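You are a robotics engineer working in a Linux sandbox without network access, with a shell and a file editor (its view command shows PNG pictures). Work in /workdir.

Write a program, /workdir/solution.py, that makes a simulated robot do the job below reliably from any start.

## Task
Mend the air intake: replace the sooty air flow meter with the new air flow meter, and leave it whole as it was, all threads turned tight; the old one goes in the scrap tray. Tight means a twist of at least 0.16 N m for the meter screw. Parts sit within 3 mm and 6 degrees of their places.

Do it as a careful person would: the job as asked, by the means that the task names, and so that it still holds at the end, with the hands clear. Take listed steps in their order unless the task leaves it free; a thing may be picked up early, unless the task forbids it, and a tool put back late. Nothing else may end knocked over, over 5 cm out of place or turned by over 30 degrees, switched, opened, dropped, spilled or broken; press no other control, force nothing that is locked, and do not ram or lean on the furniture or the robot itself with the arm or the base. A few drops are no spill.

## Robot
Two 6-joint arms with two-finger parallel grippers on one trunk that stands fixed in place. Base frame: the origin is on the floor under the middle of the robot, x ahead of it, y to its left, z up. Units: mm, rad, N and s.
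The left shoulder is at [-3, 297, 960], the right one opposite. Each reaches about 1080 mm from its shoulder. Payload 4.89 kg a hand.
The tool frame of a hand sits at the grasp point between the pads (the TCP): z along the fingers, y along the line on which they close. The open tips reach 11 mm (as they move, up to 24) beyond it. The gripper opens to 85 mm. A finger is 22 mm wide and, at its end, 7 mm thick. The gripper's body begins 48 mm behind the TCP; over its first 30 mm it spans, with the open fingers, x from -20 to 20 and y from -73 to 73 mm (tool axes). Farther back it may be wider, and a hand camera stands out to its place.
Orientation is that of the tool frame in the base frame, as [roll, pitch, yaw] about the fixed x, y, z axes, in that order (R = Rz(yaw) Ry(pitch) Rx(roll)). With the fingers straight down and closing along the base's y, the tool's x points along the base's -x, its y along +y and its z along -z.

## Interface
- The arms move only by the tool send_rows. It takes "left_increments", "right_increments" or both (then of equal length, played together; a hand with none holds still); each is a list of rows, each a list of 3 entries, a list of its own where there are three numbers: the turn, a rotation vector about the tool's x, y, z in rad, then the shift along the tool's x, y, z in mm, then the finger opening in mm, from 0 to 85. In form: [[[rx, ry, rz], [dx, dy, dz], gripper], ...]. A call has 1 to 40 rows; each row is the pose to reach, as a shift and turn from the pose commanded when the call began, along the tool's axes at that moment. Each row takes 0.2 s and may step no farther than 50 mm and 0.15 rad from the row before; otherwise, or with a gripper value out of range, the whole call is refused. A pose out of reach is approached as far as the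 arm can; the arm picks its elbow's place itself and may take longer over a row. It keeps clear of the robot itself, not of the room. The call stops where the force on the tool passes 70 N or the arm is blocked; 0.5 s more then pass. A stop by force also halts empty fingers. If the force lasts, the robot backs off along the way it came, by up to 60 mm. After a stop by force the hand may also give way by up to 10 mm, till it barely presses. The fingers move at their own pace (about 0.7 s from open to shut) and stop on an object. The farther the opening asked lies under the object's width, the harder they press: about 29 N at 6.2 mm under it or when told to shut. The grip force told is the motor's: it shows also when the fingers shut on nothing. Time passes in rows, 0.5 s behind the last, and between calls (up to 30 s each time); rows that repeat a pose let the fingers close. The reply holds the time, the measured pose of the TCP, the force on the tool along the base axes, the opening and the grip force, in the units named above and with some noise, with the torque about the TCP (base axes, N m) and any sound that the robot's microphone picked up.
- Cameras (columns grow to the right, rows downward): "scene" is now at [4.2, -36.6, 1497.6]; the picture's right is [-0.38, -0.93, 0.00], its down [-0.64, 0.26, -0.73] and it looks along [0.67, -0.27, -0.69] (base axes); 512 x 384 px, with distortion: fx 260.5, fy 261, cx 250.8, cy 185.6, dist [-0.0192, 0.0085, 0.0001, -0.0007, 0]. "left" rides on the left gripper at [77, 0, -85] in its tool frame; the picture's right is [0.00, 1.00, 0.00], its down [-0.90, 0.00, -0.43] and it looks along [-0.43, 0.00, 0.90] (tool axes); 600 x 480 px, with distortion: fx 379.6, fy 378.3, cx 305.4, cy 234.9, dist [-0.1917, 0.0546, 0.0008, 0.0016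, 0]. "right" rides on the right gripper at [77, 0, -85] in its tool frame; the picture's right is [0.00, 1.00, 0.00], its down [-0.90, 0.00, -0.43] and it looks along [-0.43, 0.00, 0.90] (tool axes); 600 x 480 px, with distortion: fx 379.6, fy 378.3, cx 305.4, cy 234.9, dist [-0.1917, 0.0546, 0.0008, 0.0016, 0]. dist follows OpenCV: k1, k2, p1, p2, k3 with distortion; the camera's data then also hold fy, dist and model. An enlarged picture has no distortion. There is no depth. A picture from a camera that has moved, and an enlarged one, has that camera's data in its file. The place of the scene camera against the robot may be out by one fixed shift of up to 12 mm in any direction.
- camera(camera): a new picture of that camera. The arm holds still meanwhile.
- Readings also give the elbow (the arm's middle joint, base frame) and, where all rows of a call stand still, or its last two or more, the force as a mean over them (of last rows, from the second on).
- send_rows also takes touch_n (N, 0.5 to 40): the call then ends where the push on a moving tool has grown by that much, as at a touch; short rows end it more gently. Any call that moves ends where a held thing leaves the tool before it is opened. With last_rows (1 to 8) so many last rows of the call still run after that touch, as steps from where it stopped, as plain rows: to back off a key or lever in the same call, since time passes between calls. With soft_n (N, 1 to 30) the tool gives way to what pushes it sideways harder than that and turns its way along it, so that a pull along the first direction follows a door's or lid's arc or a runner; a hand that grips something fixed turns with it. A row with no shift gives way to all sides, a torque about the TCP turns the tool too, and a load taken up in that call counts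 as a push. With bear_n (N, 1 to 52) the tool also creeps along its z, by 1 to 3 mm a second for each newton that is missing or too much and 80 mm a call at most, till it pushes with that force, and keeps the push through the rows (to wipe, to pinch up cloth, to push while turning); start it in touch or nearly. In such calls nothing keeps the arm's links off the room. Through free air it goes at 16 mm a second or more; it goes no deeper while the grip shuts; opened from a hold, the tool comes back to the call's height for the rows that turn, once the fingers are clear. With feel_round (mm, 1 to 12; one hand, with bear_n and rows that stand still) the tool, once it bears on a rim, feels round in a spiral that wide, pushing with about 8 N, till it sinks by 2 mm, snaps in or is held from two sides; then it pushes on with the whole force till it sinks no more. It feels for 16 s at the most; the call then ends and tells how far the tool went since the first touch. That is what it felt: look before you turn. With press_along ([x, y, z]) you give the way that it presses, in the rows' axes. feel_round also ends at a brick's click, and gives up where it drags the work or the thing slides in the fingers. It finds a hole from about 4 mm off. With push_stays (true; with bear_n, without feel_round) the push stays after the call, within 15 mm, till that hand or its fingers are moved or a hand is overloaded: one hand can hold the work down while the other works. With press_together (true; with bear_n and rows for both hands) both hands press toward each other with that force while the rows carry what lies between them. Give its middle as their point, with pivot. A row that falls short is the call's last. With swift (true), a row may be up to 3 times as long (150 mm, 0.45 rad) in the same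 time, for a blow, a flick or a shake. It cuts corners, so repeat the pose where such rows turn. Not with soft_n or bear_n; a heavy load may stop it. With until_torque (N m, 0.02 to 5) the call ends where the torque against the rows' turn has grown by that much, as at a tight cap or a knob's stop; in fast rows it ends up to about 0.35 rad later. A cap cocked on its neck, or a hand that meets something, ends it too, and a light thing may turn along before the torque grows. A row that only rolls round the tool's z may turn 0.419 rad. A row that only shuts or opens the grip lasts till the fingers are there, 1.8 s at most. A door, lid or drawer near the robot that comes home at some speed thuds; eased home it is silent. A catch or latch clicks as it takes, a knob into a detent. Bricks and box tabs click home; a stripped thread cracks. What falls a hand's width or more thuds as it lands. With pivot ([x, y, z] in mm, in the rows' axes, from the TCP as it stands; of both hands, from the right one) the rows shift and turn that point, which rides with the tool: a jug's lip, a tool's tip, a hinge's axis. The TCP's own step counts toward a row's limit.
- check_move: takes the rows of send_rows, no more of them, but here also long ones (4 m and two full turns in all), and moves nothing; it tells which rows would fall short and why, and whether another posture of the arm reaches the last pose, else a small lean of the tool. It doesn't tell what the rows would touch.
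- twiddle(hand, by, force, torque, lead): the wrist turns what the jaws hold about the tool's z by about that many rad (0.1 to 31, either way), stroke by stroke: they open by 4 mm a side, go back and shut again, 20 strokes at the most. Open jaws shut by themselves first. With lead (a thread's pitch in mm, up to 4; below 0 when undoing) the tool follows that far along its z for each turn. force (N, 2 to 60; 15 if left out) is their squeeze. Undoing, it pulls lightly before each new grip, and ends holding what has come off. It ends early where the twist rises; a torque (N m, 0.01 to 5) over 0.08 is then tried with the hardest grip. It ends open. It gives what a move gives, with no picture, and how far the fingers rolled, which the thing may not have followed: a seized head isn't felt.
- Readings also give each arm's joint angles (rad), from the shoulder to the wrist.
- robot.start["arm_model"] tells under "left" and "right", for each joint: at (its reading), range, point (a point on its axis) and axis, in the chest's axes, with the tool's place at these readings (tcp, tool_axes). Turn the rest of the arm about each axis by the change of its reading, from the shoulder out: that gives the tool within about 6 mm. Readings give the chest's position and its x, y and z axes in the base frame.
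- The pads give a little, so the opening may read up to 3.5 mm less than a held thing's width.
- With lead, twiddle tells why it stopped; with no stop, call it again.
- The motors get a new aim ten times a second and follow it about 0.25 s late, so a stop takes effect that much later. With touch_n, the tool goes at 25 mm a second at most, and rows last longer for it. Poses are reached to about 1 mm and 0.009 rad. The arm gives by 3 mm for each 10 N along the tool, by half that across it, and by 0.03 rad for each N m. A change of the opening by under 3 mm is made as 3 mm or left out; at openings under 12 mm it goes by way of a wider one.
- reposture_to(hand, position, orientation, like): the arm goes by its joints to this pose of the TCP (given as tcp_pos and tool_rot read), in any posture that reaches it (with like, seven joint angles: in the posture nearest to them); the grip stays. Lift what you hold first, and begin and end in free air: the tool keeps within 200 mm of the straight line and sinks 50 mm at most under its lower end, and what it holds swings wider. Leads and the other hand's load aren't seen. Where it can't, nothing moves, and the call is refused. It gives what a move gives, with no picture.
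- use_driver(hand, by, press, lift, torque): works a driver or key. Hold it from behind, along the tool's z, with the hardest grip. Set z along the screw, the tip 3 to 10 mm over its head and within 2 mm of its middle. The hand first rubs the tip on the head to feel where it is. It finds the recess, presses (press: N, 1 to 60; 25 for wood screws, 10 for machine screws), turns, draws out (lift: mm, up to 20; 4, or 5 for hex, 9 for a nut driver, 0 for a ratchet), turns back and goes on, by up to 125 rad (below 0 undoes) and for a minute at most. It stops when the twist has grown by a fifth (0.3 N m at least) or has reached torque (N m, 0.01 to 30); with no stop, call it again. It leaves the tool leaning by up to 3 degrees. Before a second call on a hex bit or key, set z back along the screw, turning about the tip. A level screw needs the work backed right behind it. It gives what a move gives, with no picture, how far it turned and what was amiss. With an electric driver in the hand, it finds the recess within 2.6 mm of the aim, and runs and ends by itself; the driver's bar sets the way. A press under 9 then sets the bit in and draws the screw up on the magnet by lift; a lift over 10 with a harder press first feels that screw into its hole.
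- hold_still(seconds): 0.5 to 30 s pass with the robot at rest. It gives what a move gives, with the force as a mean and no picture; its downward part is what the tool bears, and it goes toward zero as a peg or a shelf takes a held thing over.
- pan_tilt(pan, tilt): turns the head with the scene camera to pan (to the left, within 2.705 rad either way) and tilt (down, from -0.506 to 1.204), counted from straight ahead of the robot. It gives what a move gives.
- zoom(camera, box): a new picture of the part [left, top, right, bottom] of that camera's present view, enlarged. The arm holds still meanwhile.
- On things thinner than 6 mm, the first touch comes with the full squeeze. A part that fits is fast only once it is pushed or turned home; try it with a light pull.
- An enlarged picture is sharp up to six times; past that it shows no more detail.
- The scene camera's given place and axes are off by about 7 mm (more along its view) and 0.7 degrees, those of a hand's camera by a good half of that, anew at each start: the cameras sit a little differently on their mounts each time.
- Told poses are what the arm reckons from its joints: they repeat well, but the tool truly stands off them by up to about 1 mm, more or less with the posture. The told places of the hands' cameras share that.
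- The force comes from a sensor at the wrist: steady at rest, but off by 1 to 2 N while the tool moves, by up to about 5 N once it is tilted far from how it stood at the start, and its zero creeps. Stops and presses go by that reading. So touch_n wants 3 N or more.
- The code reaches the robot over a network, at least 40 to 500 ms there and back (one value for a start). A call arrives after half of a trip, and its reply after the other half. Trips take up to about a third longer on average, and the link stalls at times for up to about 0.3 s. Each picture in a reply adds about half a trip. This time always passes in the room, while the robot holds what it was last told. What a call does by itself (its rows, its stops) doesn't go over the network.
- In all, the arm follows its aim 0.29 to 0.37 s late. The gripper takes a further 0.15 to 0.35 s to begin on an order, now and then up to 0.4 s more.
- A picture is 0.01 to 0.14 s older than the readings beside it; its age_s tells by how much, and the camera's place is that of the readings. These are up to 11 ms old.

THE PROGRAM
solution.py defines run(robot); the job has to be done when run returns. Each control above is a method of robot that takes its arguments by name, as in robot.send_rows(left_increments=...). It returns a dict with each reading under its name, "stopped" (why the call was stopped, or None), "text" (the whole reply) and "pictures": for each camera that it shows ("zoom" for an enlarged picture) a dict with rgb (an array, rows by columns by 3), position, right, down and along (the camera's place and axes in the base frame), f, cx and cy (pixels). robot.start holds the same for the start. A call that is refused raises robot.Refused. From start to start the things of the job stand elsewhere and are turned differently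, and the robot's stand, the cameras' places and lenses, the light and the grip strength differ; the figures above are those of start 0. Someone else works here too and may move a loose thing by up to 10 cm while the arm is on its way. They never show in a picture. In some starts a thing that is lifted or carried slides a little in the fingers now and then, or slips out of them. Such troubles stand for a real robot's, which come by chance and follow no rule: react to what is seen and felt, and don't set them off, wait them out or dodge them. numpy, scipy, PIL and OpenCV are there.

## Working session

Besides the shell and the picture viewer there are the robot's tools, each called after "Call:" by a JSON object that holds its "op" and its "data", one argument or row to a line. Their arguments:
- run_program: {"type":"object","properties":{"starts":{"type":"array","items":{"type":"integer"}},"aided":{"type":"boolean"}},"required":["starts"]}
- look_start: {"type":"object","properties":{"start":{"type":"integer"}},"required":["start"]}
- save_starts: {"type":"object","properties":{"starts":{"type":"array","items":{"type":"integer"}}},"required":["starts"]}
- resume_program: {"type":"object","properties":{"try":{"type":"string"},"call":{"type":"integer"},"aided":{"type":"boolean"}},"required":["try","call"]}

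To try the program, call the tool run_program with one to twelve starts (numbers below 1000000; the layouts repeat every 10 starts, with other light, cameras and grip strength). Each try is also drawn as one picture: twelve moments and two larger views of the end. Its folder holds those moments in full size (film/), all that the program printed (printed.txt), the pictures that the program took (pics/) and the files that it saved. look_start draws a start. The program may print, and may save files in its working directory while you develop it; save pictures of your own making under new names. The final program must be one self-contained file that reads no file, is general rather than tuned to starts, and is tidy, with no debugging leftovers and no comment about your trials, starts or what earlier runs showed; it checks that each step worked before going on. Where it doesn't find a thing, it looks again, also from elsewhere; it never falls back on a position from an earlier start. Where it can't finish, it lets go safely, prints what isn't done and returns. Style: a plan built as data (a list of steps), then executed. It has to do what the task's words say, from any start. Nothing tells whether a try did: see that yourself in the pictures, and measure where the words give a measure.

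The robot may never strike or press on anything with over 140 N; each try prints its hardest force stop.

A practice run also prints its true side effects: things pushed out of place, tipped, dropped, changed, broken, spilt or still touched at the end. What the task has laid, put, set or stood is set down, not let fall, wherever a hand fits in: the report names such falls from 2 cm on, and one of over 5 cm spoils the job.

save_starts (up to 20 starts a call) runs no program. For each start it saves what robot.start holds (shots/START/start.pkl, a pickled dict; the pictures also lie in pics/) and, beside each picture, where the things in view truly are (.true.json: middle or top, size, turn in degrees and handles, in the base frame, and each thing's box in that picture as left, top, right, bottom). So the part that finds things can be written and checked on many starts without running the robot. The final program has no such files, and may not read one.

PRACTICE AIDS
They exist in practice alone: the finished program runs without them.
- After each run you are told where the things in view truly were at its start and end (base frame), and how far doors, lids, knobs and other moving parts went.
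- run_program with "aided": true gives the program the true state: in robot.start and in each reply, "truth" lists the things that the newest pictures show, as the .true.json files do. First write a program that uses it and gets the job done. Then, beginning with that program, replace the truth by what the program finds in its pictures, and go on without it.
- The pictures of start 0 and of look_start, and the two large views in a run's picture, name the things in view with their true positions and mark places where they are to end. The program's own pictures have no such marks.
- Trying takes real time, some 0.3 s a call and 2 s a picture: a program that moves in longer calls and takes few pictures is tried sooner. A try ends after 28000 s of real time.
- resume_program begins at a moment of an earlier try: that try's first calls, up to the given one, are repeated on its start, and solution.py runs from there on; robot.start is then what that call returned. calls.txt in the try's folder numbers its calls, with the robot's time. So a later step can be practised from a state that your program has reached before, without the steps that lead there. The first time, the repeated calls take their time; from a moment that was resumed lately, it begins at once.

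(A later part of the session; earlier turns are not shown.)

```bash
cd /workdir/dev; cat p50_sight.py
```

```text
# ---------------------------------------------------------------- finding things

def find_screw(view, guess, reach):
    """The middle of the bright ring on a screw's head, on the level of the guess, or None."""
    image = np.exp(brightness(view) - 5.0)
    grid, scores = round_scores(view, image, guess, reach, (2.9, 3.65), (4.8, 6.0))
    best = np.unravel_index(scores.argmax(), scores.shape)
    if scores[best] < 0.15:
        return None
    centre, radius, share = trace_circle(view, image, grid[best], SCREW_RING, 0.7, ridge=True)
    return centre if share > 0.6 and abs(radius - SCREW_RING) < 0.25 else None


class Sight:
    """Finds things with the head's and the right hand's cameras and notes them in the room."""

    def __init__(self, robot, room, arm):
        self.robot, self.room, self.arm = robot, room, arm
        self.head, self.eye = Eye(robot, "scene"), Eye(robot, "right", arm)
        self.gaze = np.array(robot.start["head pan, tilt"], float)
        self.glance = (0.0, 0.0)
        self.overview = self.bare = self.edges = None
        self.lost = {}

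    @property
    def level(self):
        return self.room["bench"].p[2]

    def parking(self, arm):
        """A place for an arm out of the way, before its shoulder."""
        shift = [330.0, -130.0, 100.0] if arm.side == "left" else [400.0, -120.0, 120.0]
        return Pose(at_height(arm.base, arm.chain.points[1][2]) + shift, facing(yaw_of(shift)))

    def park(self, arm):
        self.room.travel(arm, self.parking(arm))

    def overviews(self):
        """Pictures of the bench from the head, which looks about for as long as more are wanted."""
        self.park(self.arm)
        for glance in ((0.0, 0.0), (0.5, 0.1), (-0.4, 0.1), (0.0, -0.25)):
            if glance != self.glance:
                self.glance = glance
                self.robot.pan_tilt(pan=float(self.gaze[0] + glance[0]), tilt=float(min(self.gaze[1] + glance[1], 1.2)))
            wide = self.head.picture()
            yield self.head.look(wide.p + 1000.0 * wide.R[:, 2], 520.0)

    def look_round(self, target, half, distance, pitch, count, upright=False, skip=()):
        """Enlarged pictures of a place from several sides."""
        views = [self.eye.look(target, half) for _ in self.room.tour(self.arm, target, distance, pitch, count, upright, skip)]
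        if len(views) < min(count, 2):
            raise Trouble(f"the hand's camera gets no view of {np.round(target)}")
        return views

    def ignored(self, view, name):
        """Where in a view other dark things, the hand's own fingers and their load are."""
        dark = [solid for other, solid in self.room.things.items()
                if other != name and other in ("intake", "new meter", "old meter", "driver", "left arm")]
        parts = view.hand + view.load + ([] if name == "driver" else [part for solid in dark for part in solid.parts])
        size = 2 * round(1.5 * view.focal[0] / 250.0) + 1
        return cv2.dilate(paint(view, parts), np.ones((size, size), np.uint8))

    def blocks(self, name):
        """What a thing can neither enter nor be seen through."""
        names = ("bench", "stand", "rack", "tray", "left arm") if name != "driver" else ("bench", "intake", "left arm")
        return [self.room.things[other] for other in names if other in self.room and other != name]

    # ---- things that stand on the bench

    def spot(self, view, name, near=None, within=900.0, sized=False):
        """A rough pose of a standing thing from one picture, or None."""
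        kind, shade = KINDS[name], brightness(view)

        def fits(pose):
            if np.linalg.norm(flat(pose.p - (self.arm.base if near is None else near))) > within:
                return False
            if name != "stand":
                return name != "rack" or np.linalg.norm(pose.p - self.room["stand"].p) > 60.0
            wood, holes = (view.sample(shade, pose(points)[None]) for points in (STAND_HOLES * [1, 0, 1], STAND_HOLES))
            return (wood - holes).max() > 0.4

        level = None if sized else self.level + kind.height
        return spot(view, kind.feature(view), kind.levels, kind.seen, level, kind.period, fits,
                    convex=name not in ("intake", "rack"), least=0.7 if name in ("stand", "leaflet") else 0.55)

    def map_bench(self):
        """Note all that the head's first pictures show."""
        close_up, wide = self.overview
        for name in ("intake", "leaflet", "tray", "driver", "rack"):
            near = self.room["driver"].p if name == "rack" and "driver" in self.room else self.room["stand"].p
            pose = self.spot(close_up, name, near, 60.0 if name == "rack" else 900.0)
            if pose:
                self.room.put(name, pose)
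        self.bare = self.bare_places(close_up)
        self.edges = ConvexHull(np.vstack([self.bare, self.bare_places(wide)])[:, :2]).equations

    def bare_places(self, view):
        """Points at which a view shows bare bench, each with the room round it."""
        places = level_grid(self.room["stand"].p, 800.0, 10.0)
        free = view.shows(places)
        for solid in self.room.others("bench"):
            free &= ~solid.hides(view.p, places)
        close = free & (np.linalg.norm(places - self.room["stand"].p, axis=-1) < 220.0)
        for feature, tolerance in ((warmth, 0.09), (brightness, 0.4)):
            values = view.sample(feature(view), places)
            free &= np.abs(values - np.median(values[close])) < tolerance
        labels = ndimage.label(ndimage.binary_opening(free))[0]
        bare = labels == 1 + np.bincount(labels[close])[1:].argmax()
        return np.c_[places[bare], 10.0 * ndimage.distance_transform_edt(bare)[bare] - 5.0]

    def inside_edges(self, place):
        """How far a place lies inside the bench's edges."""
        return -(self.edges @ [place[0], place[1], 1.0]).max()

    def free_spots(self, radius, near, apart=25.0):
        """Bare places on the bench, some way apart, the nearest to a point first."""
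        places = self.bare[self.bare[:, 3] > radius, :3]
        for solid in self.room.others("bench", "left arm"):
            places = places[solid.distance(places + 10.0 * UP) > radius]
        spots = []
        while len(places) and len(spots) < 40:
            spots.append(places[np.linalg.norm(flat(near)[:2] - places[:, :2], axis=1).argmin()])
            places = places[np.linalg.norm(places - spots[-1], axis=1) > apart]
        return spots

    def survey(self):
        """Find the meter stand, whose size tells the bench's height, and the things round it."""
        for view in self.overviews():
            stand = self.spot(view, "stand", within=1200.0, sized=True)
            if stand:
                stand = fit_outline([view], warmth, STAND, stand, [0, 0, 0.1, 40, 40, 40], [6, 4, 3], 0.03)[0]
                self.room.put("bench", Pose(stand.p), BENCH)
                self.room.put("stand", stand)
                self.overview = (view, self.head.wide)
                return self.map_bench()
        raise Trouble("the meter stand is not to be seen")

    def calibrate(self):
        """Learn how the hand's camera sits on its mount, and the bench's height, from the stand's holes."""
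        target = self.room["stand"]([0, 0, STAND_TOP])
        for _ in self.room.tour(self.arm, target, 330.0, 20, 2):
            view = self.eye.picture()
            stand = self.spot(view, "stand", target, 250.0, sized=True)
            if stand:
                break
        else:
            self.survey()
            raise Trouble("the meter stand is not where it was")
        stand = fit_outline([view], warmth, STAND, stand, [0, 0, 0.1, 20, 20, 20], [4, 3, 2], 0.03)[0]
        self.room.put("bench", Pose(stand.p), BENCH)
        self.room.put("stand", stand)
        marks, sightings = stand(STAND_HOLES), []
        for distance, pitch, count in ((225.0, 42, 2), (185.0, 14, 4)):
            for view in self.look_round(marks.mean(axis=0), 68.0, distance, pitch, count, upright=pitch < 20):
                holes = [find_hole(view, mark, STAND_HOLE, 18.0) for mark in marks]
                sightings += [(view, k, view.project(hole)) for k, hole in enumerate(holes) if hole is not None]
        if len(sightings) < 6:
            raise Trouble("the stand's holes are not to be seen")
        mount, marks, misses = fit_mount(sightings, marks, np.linalg.norm(STAND_HOLES[1] - STAND_HOLES[0]))
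        if misses.max() > 0.8:
            raise Trouble("the views of the stand do not agree")
        self.eye.mount = mount
        stand = Pose(marks.mean(axis=0) - STAND_TOP * UP, rz(yaw_of(marks[1] - marks[0]) - math.pi / 2))
        self.room.put("bench", Pose(stand.p), BENCH)
        self.room.put("stand", stand)
        seen = self.spot(self.overview[0], "stand", stand.p, 40.0)
        if seen:
            self.head.mount[3:] += self.overview[0].told_R.T @ (stand.p - seen.p)
        for view in self.overview:
            view.remount(self.head.mount)
        self.map_bench()

    def rough_places(self, name):
        """Where a standing thing may be: where it last was, then where the head sees it."""
        if name in self.room:
            yield self.room[name]
        for view in self.overviews():
            pose = self.spot(view, name, self.room["stand"].p)
            if pose:
                self.room.put(name, pose)
                yield pose

    def fit_standing(self, view, name, pose):
        kind = KINDS[name]
        return fit_outline([view], kind.feature, kind.seen, pose, [0, 0, 0.1, 5, 5, 0], [4, 2, 1.5], 0.03,
                           ignored=[self.ignored(view, name)])

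    def find_standing(self, name):
        """Find the stand, the rack or the tray from close by."""
        top = np.vstack(KINDS[name].parts)[:, 2].max()
        for rough in self.rough_places(name):
            for _ in self.room.tour(self.arm, rough([0, 0, top]), 270.0, 20, 2, skip=(name,)):
                view = self.eye.look(rough([0, 0, top / 2]), 135.0)
                pose = self.spot(view, name, rough.p, 200.0)
                if not pose:
                    view = self.eye.picture()
                    pose = self.spot(view, name, rough.p, 200.0)
                pose, share = self.fit_standing(view, name, pose) if pose else (None, 0.0)
                if share > 0.3:
                    if name == "rack":
                        hole = find_hole(self.eye.look(pose(top * UP), 25.0), pose(top * UP), RACK_HOLE, 8.0)
                        pose = pose if hole is None else Pose(hole - top * UP, pose.R)
                    self.room.put(name, pose)
                    return pose
        raise Trouble(f"the {name} is not to be seen")

    def still_stands(self, name):
        """Whether a picture from where the hand is shows a standing thing at its noted pose."""
        seen, share = self.fit_standing(self.eye.picture(), name, self.room[name])
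        return share > 0.45 and np.linalg.norm(seen.p - self.room[name].p) < 3.0

    def tray_holds_meter(self):
        """Whether something of a meter's size hides the tray's floor, and nothing lies over its rim."""
        tray = self.find_standing("tray")
        view = self.eye.look(tray(12.0 * UP), 100.0)
        inside = level_grid(12.0 * UP, 60.0, 1.0)[15:-15]
        rim = np.vstack([np.linspace(a, b, 60) for a, b in itertools.pairwise(
            np.array([[1, 1, 1], [-1, 1, 1], [-1, -1, 1], [1, -1, 1], [1, 1, 1]]) * [66.0, 51.0, 24.0])])[None]
        inside, rim = (view.sample(redness(view), tray(points)) for points in (inside, rim))
        dull = 0.5 * np.median(inside)
        return np.sum(inside < dull) > 700 and ndimage.uniform_filter1d((rim[0] < dull) * 1.0, 8).max() < 0.9

    # ---- screws and the seat

    def see_screw(self, meter, k, reach=3.0):
        """The head of the screw in an ear of a meter, or None. Its ring shines only to some sides."""
        guess, rays = meter(EARS[k] + 12.5 * UP), []
        for pitch, count in ((12, 2), (8, 4)):
            for _ in self.room.tour(self.arm, guess, 175.0, pitch, count, True, ("new meter", "old meter")):
                view = self.eye.look(guess, 18.0 + reach)
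                point = find_screw(view, guess, reach)
                if point is None:
                    continue
                for other, pixel in rays:
                    head, miss = meet([(other, pixel), (view, view.project(point))])
                    if miss < 0.6 and np.linalg.norm(view.p - other.p) > 28.0 and abs(head[2] - guess[2]) < 12.0:
                        return head
                rays.append((view, view.project(point)))
        return None

    def find_seat(self):
        """Find the old meter in the intake by its two screws and its brown connector; returns the screws' heads."""
        for rough in self.rough_places("intake"):
            self.room.put("old meter", rough)
            heads = [self.see_screw(rough, k, 20.0) for k in range(2)]
            if any(head is None for head in heads):
                continue
            if abs(np.linalg.norm(heads[1] - heads[0]) - np.linalg.norm(EARS[1] - EARS[0])) > 1.2:
                continue
            view, seats = self.eye.look(np.mean(heads, axis=0), 45.0), []
            for a, b in (heads, heads[::-1]):
                axes = rz(yaw_of(b - a) - yaw_of(EARS[1] - EARS[0]))
                seat = Pose(at_height((a + b) / 2 - axes @ EARS.mean(axis=0), self.level + SEAT), axes)
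                seats.append((view.sample(warmth(view), seat(level_grid([0, 21, 13.6], 4.0, 1.0))).mean(), seat, [a, b]))
            _, seat, heads = max(seats, key=lambda s: s[0])
            self.room.put("intake", seat)
            self.room.put("old meter", seat)
            return heads
        raise Trouble("the old meter's screws are not to be seen")

    # ---- things that may lie any way

    def fit(self, views, name, pose, stiff=(0.3, 0.3, 0.3, 8, 8, 8), reaches=(5, 4, 3, 2, 1.5, 1), axes=np.eye(3)):
        feature, least = EDGES[name]
        return fit_outline(views, feature, KINDS[name].seen, pose, stiff, reaches, least, self.blocks(name),
                           [self.ignored(view, name) for view in views], axes)

    def variants(self, name, pose):
        """A pose and those that look much like it."""
        if name == "driver":
            ends = (Pose(np.zeros(3)), Pose([0, 0, 188.0], turn([math.pi, 0, 0])))
            return [pose @ end @ Pose(np.zeros(3), rz(a)) for end in ends for a in np.radians([0, 20, 40])]
        return [pose @ Pose(np.zeros(3), rz(a)) for a in np.radians([0, 180])]

    def blobs_like(self, view, name):
        """Places at which a view shows a patch of about the colour and size of a thing, the likeliest first."""
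        kind, found = KINDS[name], []
        image = kind.feature(view)
        known = self.ignored(view, name) | paint(view, self.room.things["leaflet"].parts if "leaflet" in self.room else [])
        for contour in blobs(np.where(known > 0, np.percentile(image, 20), image), kind.levels, 12, image.size / 6):
            place = view.on_level(contour[:, 0].mean(axis=0), self.level + 25.0)
            area = cv2.contourArea(contour) / view.scale(place) ** 2
            if 420.0 < area < 3600.0 and np.linalg.norm(flat(place - self.arm.base)) < 1150.0 and self.inside_edges(place) > -30.0:
                patch = cv2.drawContours(np.zeros(image.shape, np.uint8), [contour], 0, 1, -1)
                band = cv2.dilate(patch, np.ones((7, 7), np.uint8)) > patch
                contrast = np.median(image[patch > 0]) - np.median(image[band])
                found.append((min(contrast, 0.7) - 0.4 * abs(math.log(area / 1500.0)), place))
        places = []
        for worth, place in sorted(found, key=lambda f: -f[0]):
            if worth > 0.15 and all(np.linalg.norm(place - other) > 30.0 for other in places):
                places.append(place)
        return places

    def loose_places(self, name):
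        """Where a loose thing may be: where it last was, then wherever a camera sees its like."""
        middle = np.vstack(KINDS[name].seen).mean(axis=0)
        if name in self.room:
            yield self.room[name](middle)
        last = self.room[name] if name in self.room else self.lost.get(name)
        for centre in ([at_height(last(middle), self.level)] if last else []) + [self.room["stand"].p]:
            for _ in self.room.tour(self.arm, centre + 60.0 * UP, 330.0, 12, 2, skip=(name,)):
                yield from self.blobs_like(self.eye.picture(), name)[:2]
        for view in self.overviews():
            yield from self.blobs_like(view, name)[:3] + self.blobs_like(self.head.wide, name)[:3]
        for centre in self.free_spots(30.0, self.room["stand"].p, 230.0):
            for _ in self.room.tour(self.arm, centre + 60.0 * UP, 330.0, 12, 1):
                yield from self.blobs_like(self.eye.picture(), name)[:3]

    def find_near(self, name):
        """Measure a thing that should be close to its noted pose, or else search for it."""
        if name not in self.room:
            return self.find_loose(name)
        noted, middle = self.room[name], np.vstack(KINDS[name].seen).mean(axis=0)
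        if name == "driver":
            views = self.look_round(noted(middle), 55.0, 200.0, 50, 2, skip=(name,))
        else:
            views = self.look_round(noted(8.0 * UP), 46.0, 180.0, 16, 2, upright=True, skip=(name,))
        pose, share = self.fit(views, name, noted, (0.05, 0.05, 0.1, 3, 3, 3), (5, 3, 2, 1.5, 1, 0.6))
        if share < 0.55:
            if name == "new meter" and self.in_stand(noted):
                self.find_standing("stand")
            pose = self.find_loose(name)
            if not self.in_stand(pose):
                return pose
            views = self.look_round(pose(8.0 * UP), 46.0, 180.0, 16, 2, upright=True, skip=(name,))
        if name != "driver" and self.in_stand(pose):
            upright = Pose(at_height(pose(8.0 * UP), self.level + STAND_TOP), rz(pose.yaw))
            pose = self.fit(views, name, upright, (0, 0, 0.1, 3, 3, 0), (1.5, 1, 0.6))[0]
        self.room.put(name, pose)
        return pose

    def in_stand(self, meter):
        return meter.tilt < 0.08 and np.linalg.norm(self.room["stand"](STAND_HOLES) - meter.p, axis=1).min() < 3.5

    def find_loose(self, name):
        """Find a meter or the driver, however it lies."""
        kind, tried = KINDS[name], []
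        middle = np.vstack(kind.seen).mean(axis=0)
        for place in self.loose_places(name):
            if sum(np.linalg.norm(place - other) < 25.0 for other in tried) > 1:
                continue
            tried.append(place)
            try:
                views = self.look_round(place, 68.0, 235.0, 50 if name == "driver" else 27, 3, skip=(name, "bench"))
            except Trouble:
                continue
            guesses = search_poses(views, kind.feature, kind.seen, place, self.blocks(name),
                                   [self.ignored(view, name) for view in views])
            guesses = [pose for guess in guesses[:1 if name == "driver" else 3] for pose in self.variants(name, guess)]
            if name != "driver":
                guesses += [Pose(hole, rz(yaw)) for hole in self.room["stand"](STAND_HOLES)
                            if np.linalg.norm(flat(hole - place)) < 30.0 for yaw in np.radians(np.arange(0, 360, 30))]
            fits = [self.fit(views, name, pose) for pose in guesses]
            fits = [fit for fit in fits if fit[0](np.vstack(kind.parts))[:, 2].min() > self.level - 4.0]
            pose, share = max(fits + [(None, 0.0)], key=lambda fit: fit[1])
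            if share > 0.5 and np.linalg.norm(pose(middle) - place) < 45.0:
                if name == "driver" and name in self.room:
                    turned = yaw_of(pose.R.T @ self.room[name].R[:, 0])
                    pose = pose @ Pose(np.zeros(3), rz(turned - wrap(turned, math.pi / 3)))
                self.room.put(name, pose)
                return pose
        raise Trouble(f"the {name} is not to be found")

    def still_there(self, name):
        """Whether a picture from where the hand is shows the thing at its noted pose."""
        pose = self.room[name]
        middle = np.vstack(KINDS[name].seen).mean(axis=0)
        view = self.eye.look(pose(middle), 50.0)
        seen, share = self.fit([view], name, pose, (0.02, 0.02, 0.02, 2, 2, 0.5), (3, 2, 1))
        return share > 0.35 and np.linalg.norm(seen(middle) - pose(middle)) < 2.5

    def inspect_meter(self):
        """Measure how a meter sits in the fingers; returns whether it has slid between the pads."""
        tool, load = self.arm.tool, self.arm.load
        noted = tool @ load.in_hand
        view = self.eye.look(noted(-10.0 * UP), 58.0)
        fingers = [cv2.dilate(paint(view, view.hand), np.ones((11, 11), np.uint8))]
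        feature, least = EDGES[load.name]

        def fit(pose, stiff, reaches):
            return fit_outline([view], feature, METER, pose, stiff, reaches, least, ignored=fingers, axes=tool.R)

        slides = [tool @ Pose([0, 0, z], turn([0, angle, 0])) @ load.in_hand for z in (0, 6) for angle in (0, -0.2, 0.2)]
        seen, share = max((fit(pose, [0, 0.15, 0, 5, 0.5, 5], (6, 4, 3, 2, 1, 0.6)) for pose in slides), key=lambda f: f[1])
        slid = share > max(0.45, fit(noted, [0, 0.004, 0, 0.2, 0.2, 0.2], (1, 0.6))[1] + 0.12)
        if slid:
            load.in_hand = tool.inverse() @ seen
        return slid

    def see_handle(self):
        """The pose of the driver in the tool's frame, as its handle shows it. Depth is seen poorly,
        so it is taken to have slid only along itself, unless the picture clearly shows otherwise."""
        tool, load = self.arm.tool, self.arm.load
        load.square_handle(self.arm.width)
        middle = Pose(HANDLE_MIDDLE * UP)
        noted, parts = tool @ load.handle @ middle, [middle.inverse()(part) for part in HANDLE]
        across = unit(np.cross(tool.R[:, 1], noted.R[:, 2]))
        axes = np.column_stack([across, tool.R[:, 1], np.cross(across, tool.R[:, 1])])
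        view = self.eye.look(noted(-10.0 * UP), 48.0)

        def best(shifts, leans, stiff):
            guesses = [Pose(noted.p + axes @ [x, 0, z], turn(lean * axes[:, 1]) @ noted.R)
                       for x, z, lean in itertools.product(shifts, (0, -5, -11), leans)]
            return max((fit_outline([view], greenness, parts, guess, stiff, (6, 4, 3, 2, 1, 0.6), 0.05, axes=axes)
                        for guess in guesses), key=lambda fit: fit[1])

        slid = best([0.0], [0.0], [0.01, 0.02, 0.01, 0, 0.5, 6])
        shifted = best((0, -10, 10), (0, -0.2, 0.2), [0.01, 0.15, 0.01, 6, 0.5, 6])
        apart = abs((shifted[0].p - noted.p) @ across) > 4.0 or shifted[0].R[:, 2] @ noted.R[:, 2] < math.cos(0.08)
        pose, share = shifted if shifted[1] > slid[1] + 0.12 and (apart or slid[1] < 0.35) else slid
        if share < 0.35:
            raise Trouble("the driver is not to be seen in the fingers")
        return tool.inverse() @ pose @ middle.inverse()

    def inspect_driver(self):
        """Measure how the driver sits in the fingers: roughly by its handle, then by the end of its shank."""
        tool, load = self.arm.tool, self.arm.load
        load.handle = self.see_handle()
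        pose = tool @ load.handle
        view = self.eye.look(pose(8.0 * UP), 14.0)
        handle = cv2.dilate(paint(view, [pose(part) for part in HANDLE]), np.ones((21, 21), np.uint8))
        fine, share = fit_outline([view], darkness, SHANK, pose, [0, 0, 0, 2, 2, 0], (3.5, 2.5, 1.5, 0.8, 0.4), 0.04,
                                  ignored=[handle], axes=tool.R)
        load.in_hand = tool.inverse() @ (fine if share > 0.4 else pose)
        return load.in_hand, share

    def follow_driver(self):
        """Note how the driver has slid in the fingers; returns whether only along itself."""
        load, seen = self.arm.load, self.see_handle()
        slide = (load.handle.inverse() @ seen).p
        if np.linalg.norm(slide[:2]) > 2.2 or seen.R[:, 2] @ load.handle.R[:, 2] < math.cos(0.06):
            load.in_hand = load.handle = seen
            return False
        if abs(slide[2]) > 0.7:
            load.in_hand, load.handle = load.in_hand @ Pose(slide[2] * UP), load.handle @ Pose(slide[2] * UP)
        return True
```

```bash
cd /workdir/dev; cat p20_view.py p25_eye.py; cat xdev.py build.py lib.py ed.py brief.sh; ls ../runs | tail -20
```

```text
# ---------------------------------------------------------------- pictures

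class View:
    """A picture with its camera. mount (turn, shift in the camera's axes) corrects the told pose."""

    def __init__(self, picture, mount):
        self.rgb = np.ascontiguousarray(picture["rgb"]).astype(np.uint8)
        self.told_p = np.array(picture["position"], float)
        axes = np.array([picture["right"], picture["down"], picture["along"]], float).T
        self.told_R = Rotation.from_matrix(axes).as_matrix()
        self.focal = np.array([picture["f"], picture.get("fy", picture["f"])], float)
        self.centre = np.array([picture["cx"], picture["cy"]], float)
        dist = picture.get("dist")
        self.dist = np.zeros(5) if dist is None else np.array(dist, float)
        self.size = np.array(self.rgb.shape[1::-1], float)
        self.remount(mount)

    def remount(self, mount):
        self.p = self.told_p + self.told_R @ mount[3:]
        self.R = self.told_R @ turn(mount[:3])

    def project(self, points):
        local = (np.asarray(points, float) - self.p) @ self.R
        depth = np.maximum(local[..., 2], 1.0)
        x, y = local[..., 0] / depth, local[..., 1] / depth
        if self.dist.any():
            k1, k2, p1, p2, k3 = self.dist
            r2 = np.minimum(x * x + y * y, 2.5)
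            gain = 1 + r2 * (k1 + r2 * (k2 + r2 * k3))
            x, y = (x * gain + 2 * p1 * x * y + p2 * (r2 + 2 * x * x),
                    y * gain + p1 * (r2 + 2 * y * y) + 2 * p2 * x * y)
        return np.stack([x, y], -1) * self.focal + self.centre

    def rays(self, pixels):
        pixels = np.asarray(pixels, float)
        xy = (pixels.reshape(-1, 2) - self.centre) / self.focal
        if self.dist.any():
            xy = cv2.undistortPoints(xy[:, None], np.eye(3), self.dist)[:, 0]
        rays = np.c_[xy, np.ones(len(xy))] @ self.R.T
        return (rays / np.linalg.norm(rays, axis=1, keepdims=True)).reshape(pixels.shape[:-1] + (3,))

    def on_level(self, pixels, z):
        rays = self.rays(pixels)
        return self.p + rays * ((z - self.p[2]) / np.minimum(rays[..., 2], -1e-3))[..., None]

    def scale(self, point):
        """Pixels for each mm at that point."""
        return self.focal[0] / max((np.asarray(point) - self.p) @ self.R[:, 2], 1.0)

    def shows(self, points, margin=2.0):
        pixels = self.project(points)
        return np.all((pixels > margin) & (pixels < self.size - 1 - margin), axis=-1)

    def sample(self, image, points):
        """Values of an image of this view at a 2-D array of points in the room."""
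        pixels = self.project(points).astype(np.float32)
        return cv2.remap(image, pixels, None, cv2.INTER_LINEAR, borderMode=cv2.BORDER_REPLICATE)

    def logs(self):
        """Logarithms of red, green and blue, so that steps count alike in light and shadow."""
        return np.log(cv2.GaussianBlur(self.rgb.astype(np.float32), (0, 0), 0.9) + 8.0)


def brightness(view):
    return view.logs.mean(axis=2)


def darkness(view):
    return -brightness(view)


def whiteness(view):
    return view.logs.min(axis=2)


def warmth(view):
    return view.logs[..., 0] - view.logs[..., 2]


def redness(view):
    return view.logs[..., 0] - view.logs[..., 1]


def greenness(view):
    return view.logs[..., 1] - (view.logs[..., 0] + view.logs[..., 2]) / 2


def blackness(view):
    """High on dark, colourless things; the bench stays low even where it lies in shadow."""
    return 5.0 - brightness(view) - 2.0 * warmth(view)


def greyness(view):
    """Like blackness, but high on black things even where they shine."""
    return darkness(view) - 4.0 * warmth(view)


def drabness(view):
    """High on dark, dull things, also against the red tray."""
    return darkness(view) - 2.0 * redness(view)


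def level_grid(centre, half, pitch):
    """A square of points on the level of centre; rows run along y, columns along x."""
    steps = np.arange(-half, half + pitch / 2, pitch)
    x, y = np.meshgrid(steps, steps)
    return np.asarray(centre, float) + np.stack([x, y, 0 * x], -1)


def meet(sightings):
    """The point nearest to the rays (view, pixel), and how far the worst ray misses it."""
    A, b, parts = np.zeros((3, 3)), np.zeros(3), []
    for view, pixel in sightings:
        ray = view.rays(pixel)
        across = np.eye(3) - np.outer(ray, ray)
        A, b = A + across, b + across @ view.p
        parts.append((across, view.p))
    point = np.linalg.lstsq(A, b, rcond=None)[0]
    return point, max(np.linalg.norm(across @ (point - p)) for across, p in parts)


def round_scores(view, image, centre, half, inner, outer):
    """For level points about centre, how far the image within the inner radii stands above all
    four quarters of the band between the outer radii. Returns the points and their scores."""
    pitch = inner[1] / 10
    n = math.ceil(outer[1] / pitch)
    grid = level_grid(centre, half + n * pitch, pitch)
    patch = view.sample(image, grid)
    y, x = np.mgrid[-n:n + 1, -n:n + 1] * pitch
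    r = np.hypot(x, y)

    def mean(where):
        return cv2.filter2D(patch, -1, (where / where.sum()).astype(np.float32))[n:-n, n:-n]

    band = (r >= outer[0]) & (r <= outer[1])
    quarters = [mean(band & side) for side in (x > abs(y), x < -abs(y), y > abs(x), y < -abs(x))]
    scores = mean((r >= inner[0]) & (r <= inner[1])) - (np.max(quarters, axis=0) + np.mean(quarters, axis=0)) / 2
    grid = grid[n:-n, n:-n]
    return grid, np.where(view.shows(grid), scores, -1.0)


def trace_circle(view, image, centre, radius, reach, ridge=False):
    """Fit a level circle, within reach of a guess, to the edge where the image falls outwards,
    or to its ridge. Returns its centre, its radius and the share of the rim that lies on it."""
    angles = np.linspace(0, 2 * math.pi, 72, endpoint=False)
    spokes = np.stack([np.cos(angles), np.sin(angles), 0 * angles], -1)
    centre, share = np.array(centre, float), 0.0
    for span in (reach, max(reach / 2.5, 0.5)):
        steps = radius + np.linspace(-span, span, 41)
        values = view.sample(image, centre + spokes[:, None] * steps[None, :, None])
        values = ndimage.gaussian_filter1d(values, 1.0, axis=1)
        peaks = values - values.min(axis=1, keepdims=True) if ridge else -np.gradient(values, axis=1)
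        weight = np.clip(peaks - 0.6 * peaks.max(axis=1, keepdims=True), 0, None) + 1e-12
        weight *= np.abs(np.arange(41) - peaks.argmax(axis=1)[:, None]) <= 10
        rim = spokes[:, :2] * ((weight * steps).sum(axis=1) / weight.sum(axis=1))[:, None]
        tolerance = max(0.08, 0.5 / view.scale(centre))
        fit = least_squares(lambda x: np.linalg.norm(rim - x[:2], axis=1) - x[2], [0.0, 0.0, radius],
                            loss="cauchy", f_scale=tolerance)
        centre, radius = centre + [fit.x[0], fit.x[1], 0.0], fit.x[2]
        share = np.mean(np.abs(fit.fun) < 2 * tolerance)
    return centre, radius, share


def find_hole(view, guess, radius, reach, contrast=0.3):
    """The middle of a dark round hole on the level of the guess, or None."""
    image = darkness(view)
    grid, scores = round_scores(view, image, guess, reach, (0, 0.9 * radius), (1.1 * radius, 1.4 * radius))
    best = np.unravel_index(scores.argmax(), scores.shape)
    if scores[best] < contrast:
        return None
    centre, found, share = trace_circle(view, image, grid[best], radius, 0.25 * radius)
    return centre if share > 0.6 and abs(found / radius - 1) < 0.12 else None


def fit_mount(sightings, marks, apart):
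    """The camera's error on its mount and the places of two level marks, that far apart, from
    sightings (view, number of the mark, pixel). Also returns the misses in mm."""
    spread = np.array([0.005] * 3 + [2.5] * 3)

    def misses(x):
        a, b = places = x[6:].reshape(2, 3)
        out = [0.1 * x[:6] / spread, [3 * (np.linalg.norm(a - b) - apart), 3 * (a[2] - b[2])]]
        for view, k, pixel in sightings:
            view.remount(x[:6])
            out.append((view.project(places[k]) - pixel) / view.scale(places[k]))
        return np.concatenate(out)

    fit = least_squares(misses, np.r_[np.zeros(6), np.ravel(marks)], x_scale=np.r_[spread, np.ones(6)])
    return fit.x[:6], fit.x[6:].reshape(2, 3), np.abs(misses(fit.x)[8:])


class Eye:
    """A camera of the robot; arm is the arm that carries it, if any."""

    def __init__(self, robot, name, arm=None):
        self.robot, self.name, self.arm = robot, name, arm
        self.mount = np.zeros(6)
        self.wide = View(robot.start["pictures"][name], self.mount)
        if arm:
            self.in_tool = arm.tool.inverse() @ Pose(self.wide.told_p, self.wide.told_R)

    def view(self, picture):
        view = View(picture, self.mount)
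        arm = self.arm
        view.hand = hand_parts(arm.tool, arm.width)[:2] if arm else []
        view.load = [(arm.tool @ arm.load.in_hand)(part) for part in arm.load.parts] if arm and arm.load else []
        return view

    def picture(self):
        picture = self.robot.camera(camera=self.name)["pictures"][self.name]
        self.wide = self.view(picture)
        return self.view(picture)

    def look(self, target, half):
        """An enlarged picture of what lies within half mm of target."""
        wide = self.wide
        if self.arm:
            camera = self.arm.tool @ self.in_tool
            wide.told_p, wide.told_R = camera.p, camera.R
        wide.remount(self.mount)
        angles = np.linspace(0, 2 * math.pi, 12, endpoint=False)
        ray = unit(target - wide.p)
        right = unit(np.cross(wide.R[:, 1], ray))
        rim = target + half * (np.outer(np.cos(angles), right) + np.outer(np.sin(angles), np.cross(ray, right)))
        pixels = wide.project(rim)
        low, high = pixels.min(axis=0), pixels.max(axis=0)
        extent = np.minimum(np.maximum(high - low, wide.size / 8), wide.size)
        low = np.clip((low + high - extent) / 2, 0, wide.size - extent)
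        box = [float(x) for x in np.r_[low, low + extent]]
        return self.view(self.robot.zoom(camera=self.name, box=box)["pictures"]["zoom"])


# ======== dev hooks ========
import pickle, time, sys, os, traceback
np.set_printoptions(suppress=True, precision=2, linewidth=170)
Pose.__repr__ = lambda s: f"P({s.p} y{math.degrees(s.yaw):.1f} t{math.degrees(s.tilt):.1f})"
DEV = dict(calls=0, clock=0.0, truth={}, depth=0)
def say(*a): print(f"[{DEV['calls']:4d} {DEV['clock']:6.1f}]" + "  " * DEV['depth'], *a)
def brief(x):
    if isinstance(x, (View, Arm, Job)): return type(x).__name__[0]
    if isinstance(x, Grasp): return f"G(w{x.width} z{x.tool.R[:,2]} y{x.tool.R[:,1]})"
    if isinstance(x, (list, tuple)): return "[" + ", ".join(brief(y) for y in x[:4]) + (f"..{len(x)}" if len(x) > 4 else "") + "]"
    if isinstance(x, (float, np.floating)): return f"{x:.2f}"
    return str(x).replace("\n", "")
class Spy:
    def __init__(s, robot): s.r = robot; s.start = robot.start; s.Refused = robot.Refused; s.note(robot.start)
    def note(s, r):
        DEV['clock'] = r.get('clock', DEV['clock']); DEV['reply'] = r
        tr = r.get('truth') or []
        for n in {t['name'] for t in tr}: DEV['truth'][n] = [t for t in tr if t['name'] == n]
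    def __getattr__(s, name):
        if name.startswith('__'): raise AttributeError(name)
        f = getattr(s.r, name)
        def g(**k):
            DEV['calls'] += 1
            r = f(**k); s.note(r)
            if r.get('stopped'): say('   stop:', str(r['stopped'])[:160])
            for line in r.get('text', '').splitlines():
                if any(w in line.lower() for w in ('sound', 'thud', 'crack', 'click', 'heard')): say('   SOUND:', line[:200])
            return r
        return g
def trace(owner, name, after=None, args=True):
    f = getattr(owner, name) if isinstance(owner, type) else globals()[name]
    def g(*a, **k):
        DEV['depth'] += 1; t0 = time.process_time()
        try: r = f(*a, **k)
        except Trouble as e:
            DEV['depth'] -= 1; say(name, 'RAISED', e); raise
        DEV['depth'] -= 1
        say(name, brief([x for x in a if not isinstance(x, (Job, Sight, Room, Arm))]) if args else '', '->', brief(r), after(*a) if after else '', f'cpu {time.process_time()-t0:.1f}' if time.process_time() - t0 > 1 else '')
        return r
    if isinstance(owner, type): setattr(owner, name, g)
    else: globals()[name] = g
def armstate(a): return f"{a.side[0]} p={a.tool.p} f={a.force} m={a.moment} w={a.width} q5={a.q[5]:.2f}"
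def tr(name): return [(t.get('centre'), t.get('yaw'), t.get('tilt')) for t in DEV['truth'].get(name, [])]
for n in ('find_standing', 'find_holes', 'see_screw', 'find_seat', 'find_loose', 'find_near', 'still_there', 'inspect_meter', 'still_stands', 'tray_holds_meter', 'inspect_driver', 'see_handle'):
    if hasattr(Sight, n): trace(Sight, n)
trace(Sight, 'calibrate', lambda s: f"mount {np.degrees(s.eye.mount[:3])} {s.eye.mount[3:]} " + str({k: v.pose for k, v in s.room.things.items()}))
trace(Sight, 'survey', lambda s: str({k: v.pose for k, v in s.room.things.items()}))
trace(Arm, 'feel', lambda a, *x: armstate(a)); trace(Arm, 'grip', lambda a, *x: armstate(a))
for n in ('nudge', 'choose_push', 'take', 'let_go', 'lay_handier', 'recover', 'pass_driver', 'take_screw', 'insert_screw'): trace(Job, n)
trace(Job, 'choose_depot', lambda j: f"{j.depot}")
for n in ('choose_grasp', 'place_for_load'): trace(Job, n, args=False)
for n in ('stroke', 'tighten'): trace(Job, n, lambda j, *a: armstate(j.right))
_fit = Sight.fit
def fit_(s, views, name, *a, **k):
    r = _fit(s, views, name, *a, **k); DEV.setdefault('shares', []).append(round(float(r[1]), 2)); return r
Sight.fit = fit_
for n in ('find_loose', 'find_near', 'still_there'):
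    def mk(f):
        def g(*a, **k):
            DEV['shares'] = []
            try: return f(*a, **k)
            finally: say('     shares', DEV['shares'])
        return g
    setattr(Sight, n, mk(getattr(Sight, n)))
_print = print
def print(*a):
    e = sys.exc_info()[1]
    if e is not None and not isinstance(e, Trouble) and not getattr(e, 'shown', 0): e.shown = 1; _print(traceback.format_exc())
    _print(*a)
def freeze(job):
    def enc(o):
        if isinstance(o, Spy): return ('SPY',)
        if isinstance(o, (Grasp, Kind)): return ('NT', type(o).__name__, [enc(x) for x in o])
        if type(o).__name__ in globals() and isinstance(globals()[type(o).__name__], type) and hasattr(o, '__dict__'):
            if id(o) in seen: return ('REF', id(o))
            seen.add(id(o)); return ('OBJ', type(o).__name__, id(o), {k: enc(v) for k, v in o.__dict__.items() if k != 'logs'})
        if isinstance(o, dict): return ('D', {k: enc(v) for k, v in o.items()})
        if isinstance(o, list): return ('L', [enc(v) for v in o])
        if isinstance(o, tuple): return ('T', [enc(v) for v in o])
        return ('V', o)
    seen = set(); return enc(job)
def thaw(e, spy):
    refs = {}
    def dec(e):
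        if e[0] == 'SPY': return spy
        if e[0] == 'NT': return globals()[e[1]](*[dec(x) for x in e[2]])
        if e[0] == 'REF': return refs[e[1]]
        if e[0] == 'OBJ':
            o = refs[e[2]] = object.__new__(globals()[e[1]])
            for k, v in e[3].items(): o.__dict__[k] = dec(v)
            if e[1] == 'Room': o.__dict__.setdefault('failures', [])
            return o
        if e[0] == 'D': return {k: dec(v) for k, v in e[1].items()}
        if e[0] == 'L': return [dec(v) for v in e[1]]
        if e[0] == 'T': return tuple(dec(v) for v in e[1])
        return e[1]
    return dec(e)
def run(robot):
    spy = Spy(robot); first = 0
    if RESUME:
        import base64, zlib
        first, DEV['calls'], e = pickle.loads(zlib.decompress(base64.b64decode(RESUME))); job = thaw(e, spy)
    else: job = Job(spy)
    for number, (title, *step) in enumerate(PLAN):
        if number < first: continue
        pickle.dump((number, DEV['calls'], freeze(job)), open(f'state{number}.pkl', 'wb'))
        if number == STOP: break
        say(f'==== {number} {title}')
        if not carry_out(job, title, *step):
            say('FAILED', title); break
    else:
        pickle.dump((len(PLAN), DEV['calls'], freeze(job)), open(f'state{len(PLAN)}.pkl', 'wb'))
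    if 'extra' in globals(): extra(job)
    say('end'); _print('.' * int(globals().get('PAD', 1700)))
_reaches = Arm.reaches
def reaches_(s, goals):
    r = _reaches(s, goals)
    if not r: say('check_move', r, goals[-1], DEV['reply'].get('text', '')[:300])
    return r
Arm.reaches = reaches_
_arrives = Arm.arrives
def arrives_(s, goals, *a, **k):
    r = _arrives(s, goals, *a, **k)
    if not r: say('FELL SHORT', goals[-1], 'at', s.tool, DEV['reply'].get('text', '')[:500].replace('\n', ' | '))
    return r
Arm.arrives = arrives_
"""build.py final | dev [stop=N] [from=runs/xxx:N] [extra=file]"""
import sys, glob, base64, zlib, pickle
src=''.join(open(f).read() for f in sorted(glob.glob('/workdir/dev/p[0-9][0-9]_*.py')))
if sys.argv[1]=='dev':
    o=dict(a.split('=') for a in sys.argv[2:]); res=None
    if 'from' in o:
        d,n=o['from'].split(':'); b=open(f'/workdir/runs/{d}/state{n}.pkl','rb').read(); res=base64.b64encode(zlib.compress(b)).decode(); print('resume', d, 'at call',pickle.loads(b)[1])
    src+=open('/workdir/dev/xdev.py').read()+f"\nATTEMPTS = {o.get('att',1)}\nSTOP = {o.get('stop',99)}\n"+(open('/workdir/dev/'+o['extra']).read() if 'extra' in o else '')+f"\nRESUME = {res!r}\n"
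compile(src,'solution.py','exec'); open('/workdir/solution.py','w').write(src); print(len(src.splitlines()),'lines')
import glob
exec(''.join(open('/workdir/dev/'+f).read() for f in sorted(x.split('/')[-1] for x in glob.glob('/workdir/dev/p[0-9][0-9]_*.py'))))
import pickle, json, time
np.set_printoptions(suppress=True, precision=3, linewidth=160)
def loadpic(path):
    from PIL import Image
    d=json.load(open(path.replace('.png','.json'))); d['rgb']=np.array(Image.open(path).convert('RGB')); return d
def sheet(ims, cols, w=400, out='/workdir/pics/m.png'):
    ims=[cv2.cvtColor(m,cv2.COLOR_GRAY2RGB) if m.ndim==2 else m for m in ims]
    ims=[cv2.resize(m,(w,int(m.shape[0]*w/m.shape[1])),interpolation=cv2.INTER_AREA if m.shape[1]>w else cv2.INTER_CUBIC) for m in ims]
    h=max(m.shape[0] for m in ims); W=np.zeros((h*((len(ims)+cols-1)//cols),w*min(cols,len(ims)),3),np.uint8)
    for i,m in enumerate(ims): W[(i//cols)*h:(i//cols)*h+m.shape[0],(i%cols)*w:(i%cols+1)*w]=m
    cv2.imwrite(out,W[...,::-1])
def draw(im, view, pts, col=(255,255,0), r=0):
    for q in view.project(np.asarray(pts).reshape(-1,3)):
        if np.all(np.abs(q)<5000): cv2.circle(im,(int(q[0]*8),int(q[1]*8)),max(6,r*8),col,-1 if r==0 else 1,cv2.LINE_AA,3)
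def ring(c,r,n=60):
    a=np.linspace(0,2*np.pi,n); return np.asarray(c)+r*np.stack([np.cos(a),np.sin(a),0*a],-1)
def data(s): return pickle.load(open(f'/workdir/runs/014_start{s}/data.pkl','rb'))
def wire(im, view, parts, pose, col=(255,255,0)):
    for part in parts:
        h=cv2.convexHull(np.round(np.clip(view.project(pose(part)),-4000,4000)*8).astype(np.int32)); cv2.polylines(im,[h],True,col,1,cv2.LINE_AA,3)
class NoRobot:
    class Refused(Exception): pass
def thaw(path):
    refs = {}
    def dec(e):
        if e[0] == 'SPY': return NoRobot()
        if e[0] == 'NT': return globals()[e[1]](*[dec(x) for x in e[2]])
        if e[0] == 'REF': return refs[e[1]]
        if e[0] == 'OBJ':
            o = refs[e[2]] = object.__new__(globals()[e[1]])
            for k, v in e[3].items(): o.__dict__[k] = dec(v)
            if e[1] == 'Room': o.__dict__.setdefault('failures', [])
            return o
        if e[0] == 'D': return {k: dec(v) for k, v in e[1].items()}
        if e[0] == 'L': return [dec(v) for v in e[1]]
        if e[0] == 'T': return tuple(dec(v) for v in e[1])
        return e[1]
    return dec(pickle.load(open('/workdir/runs/'+path,'rb'))[2])
Pose.__repr__ = lambda s: f"P({s.p} y{math.degrees(s.yaw):.1f} t{math.degrees(s.tilt):.1f})"
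def handview(job, path, width=85.0):
    d=loadpic('/workdir/runs/'+path); eye=job.sight.eye
    v=View(d, eye.mount); v.load=[]
    if 'right' in path or 'wide' in d:
        tool=Pose(v.told_p, v.told_R) @ eye.in_tool.inverse(); v.hand=hand_parts(tool,width)[:2]
    else: v.hand=[]
    return v
def triples(path='/workdir/dev/triples.pkl'):
    for tag,V,things,P in pickle.load(open(path,'rb')):
        views=[]
        for d in V: v=object.__new__(View); v.__dict__.update(d); views.append(v)
        room=Room()
        for k,(p,R) in things.items(): room.put(k,Pose(p,R),BENCH if k=='bench' else None)
        s=object.__new__(Sight); s.room=room
        yield tag,views,s,Pose(*P)
def sub(f,a,b):
    s=open('/workdir/dev/'+f).read(); assert s.count(a)==1,(f,s.count(a),a); open('/workdir/dev/'+f,'w').write(s.replace(a,b))
def between(f,a,b,new):
    s=open('/workdir/dev/'+f).read(); i=s.index(a); j=s.index(b,i) if b else len(s); open('/workdir/dev/'+f,'w').write(s[:i]+new+s[j:])
#!/bin/bash
/workdir/dev/show.sh "$1" 260 | grep -v "check_move\|shares\|feel \|grip \|stop:\|let_go\|still_there.*True\|place_for_load\|choose_grasp\|\.\.\.\.\." | sed -e 's/stroke \[\[[^]]*\], //' -e 's/see_screw \[P([^)]*), /see_screw /' | cut -c1-${2:-150}
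043_start82
043_start83
043_start84
043_start85
043_start86
043_start87
043_start88
043_start89
044_start80
045_start86
046_start90
046_start91
046_start92
046_start93
046_start94
046_start95
046_start96
046_start97
046_start98
046_start99
```

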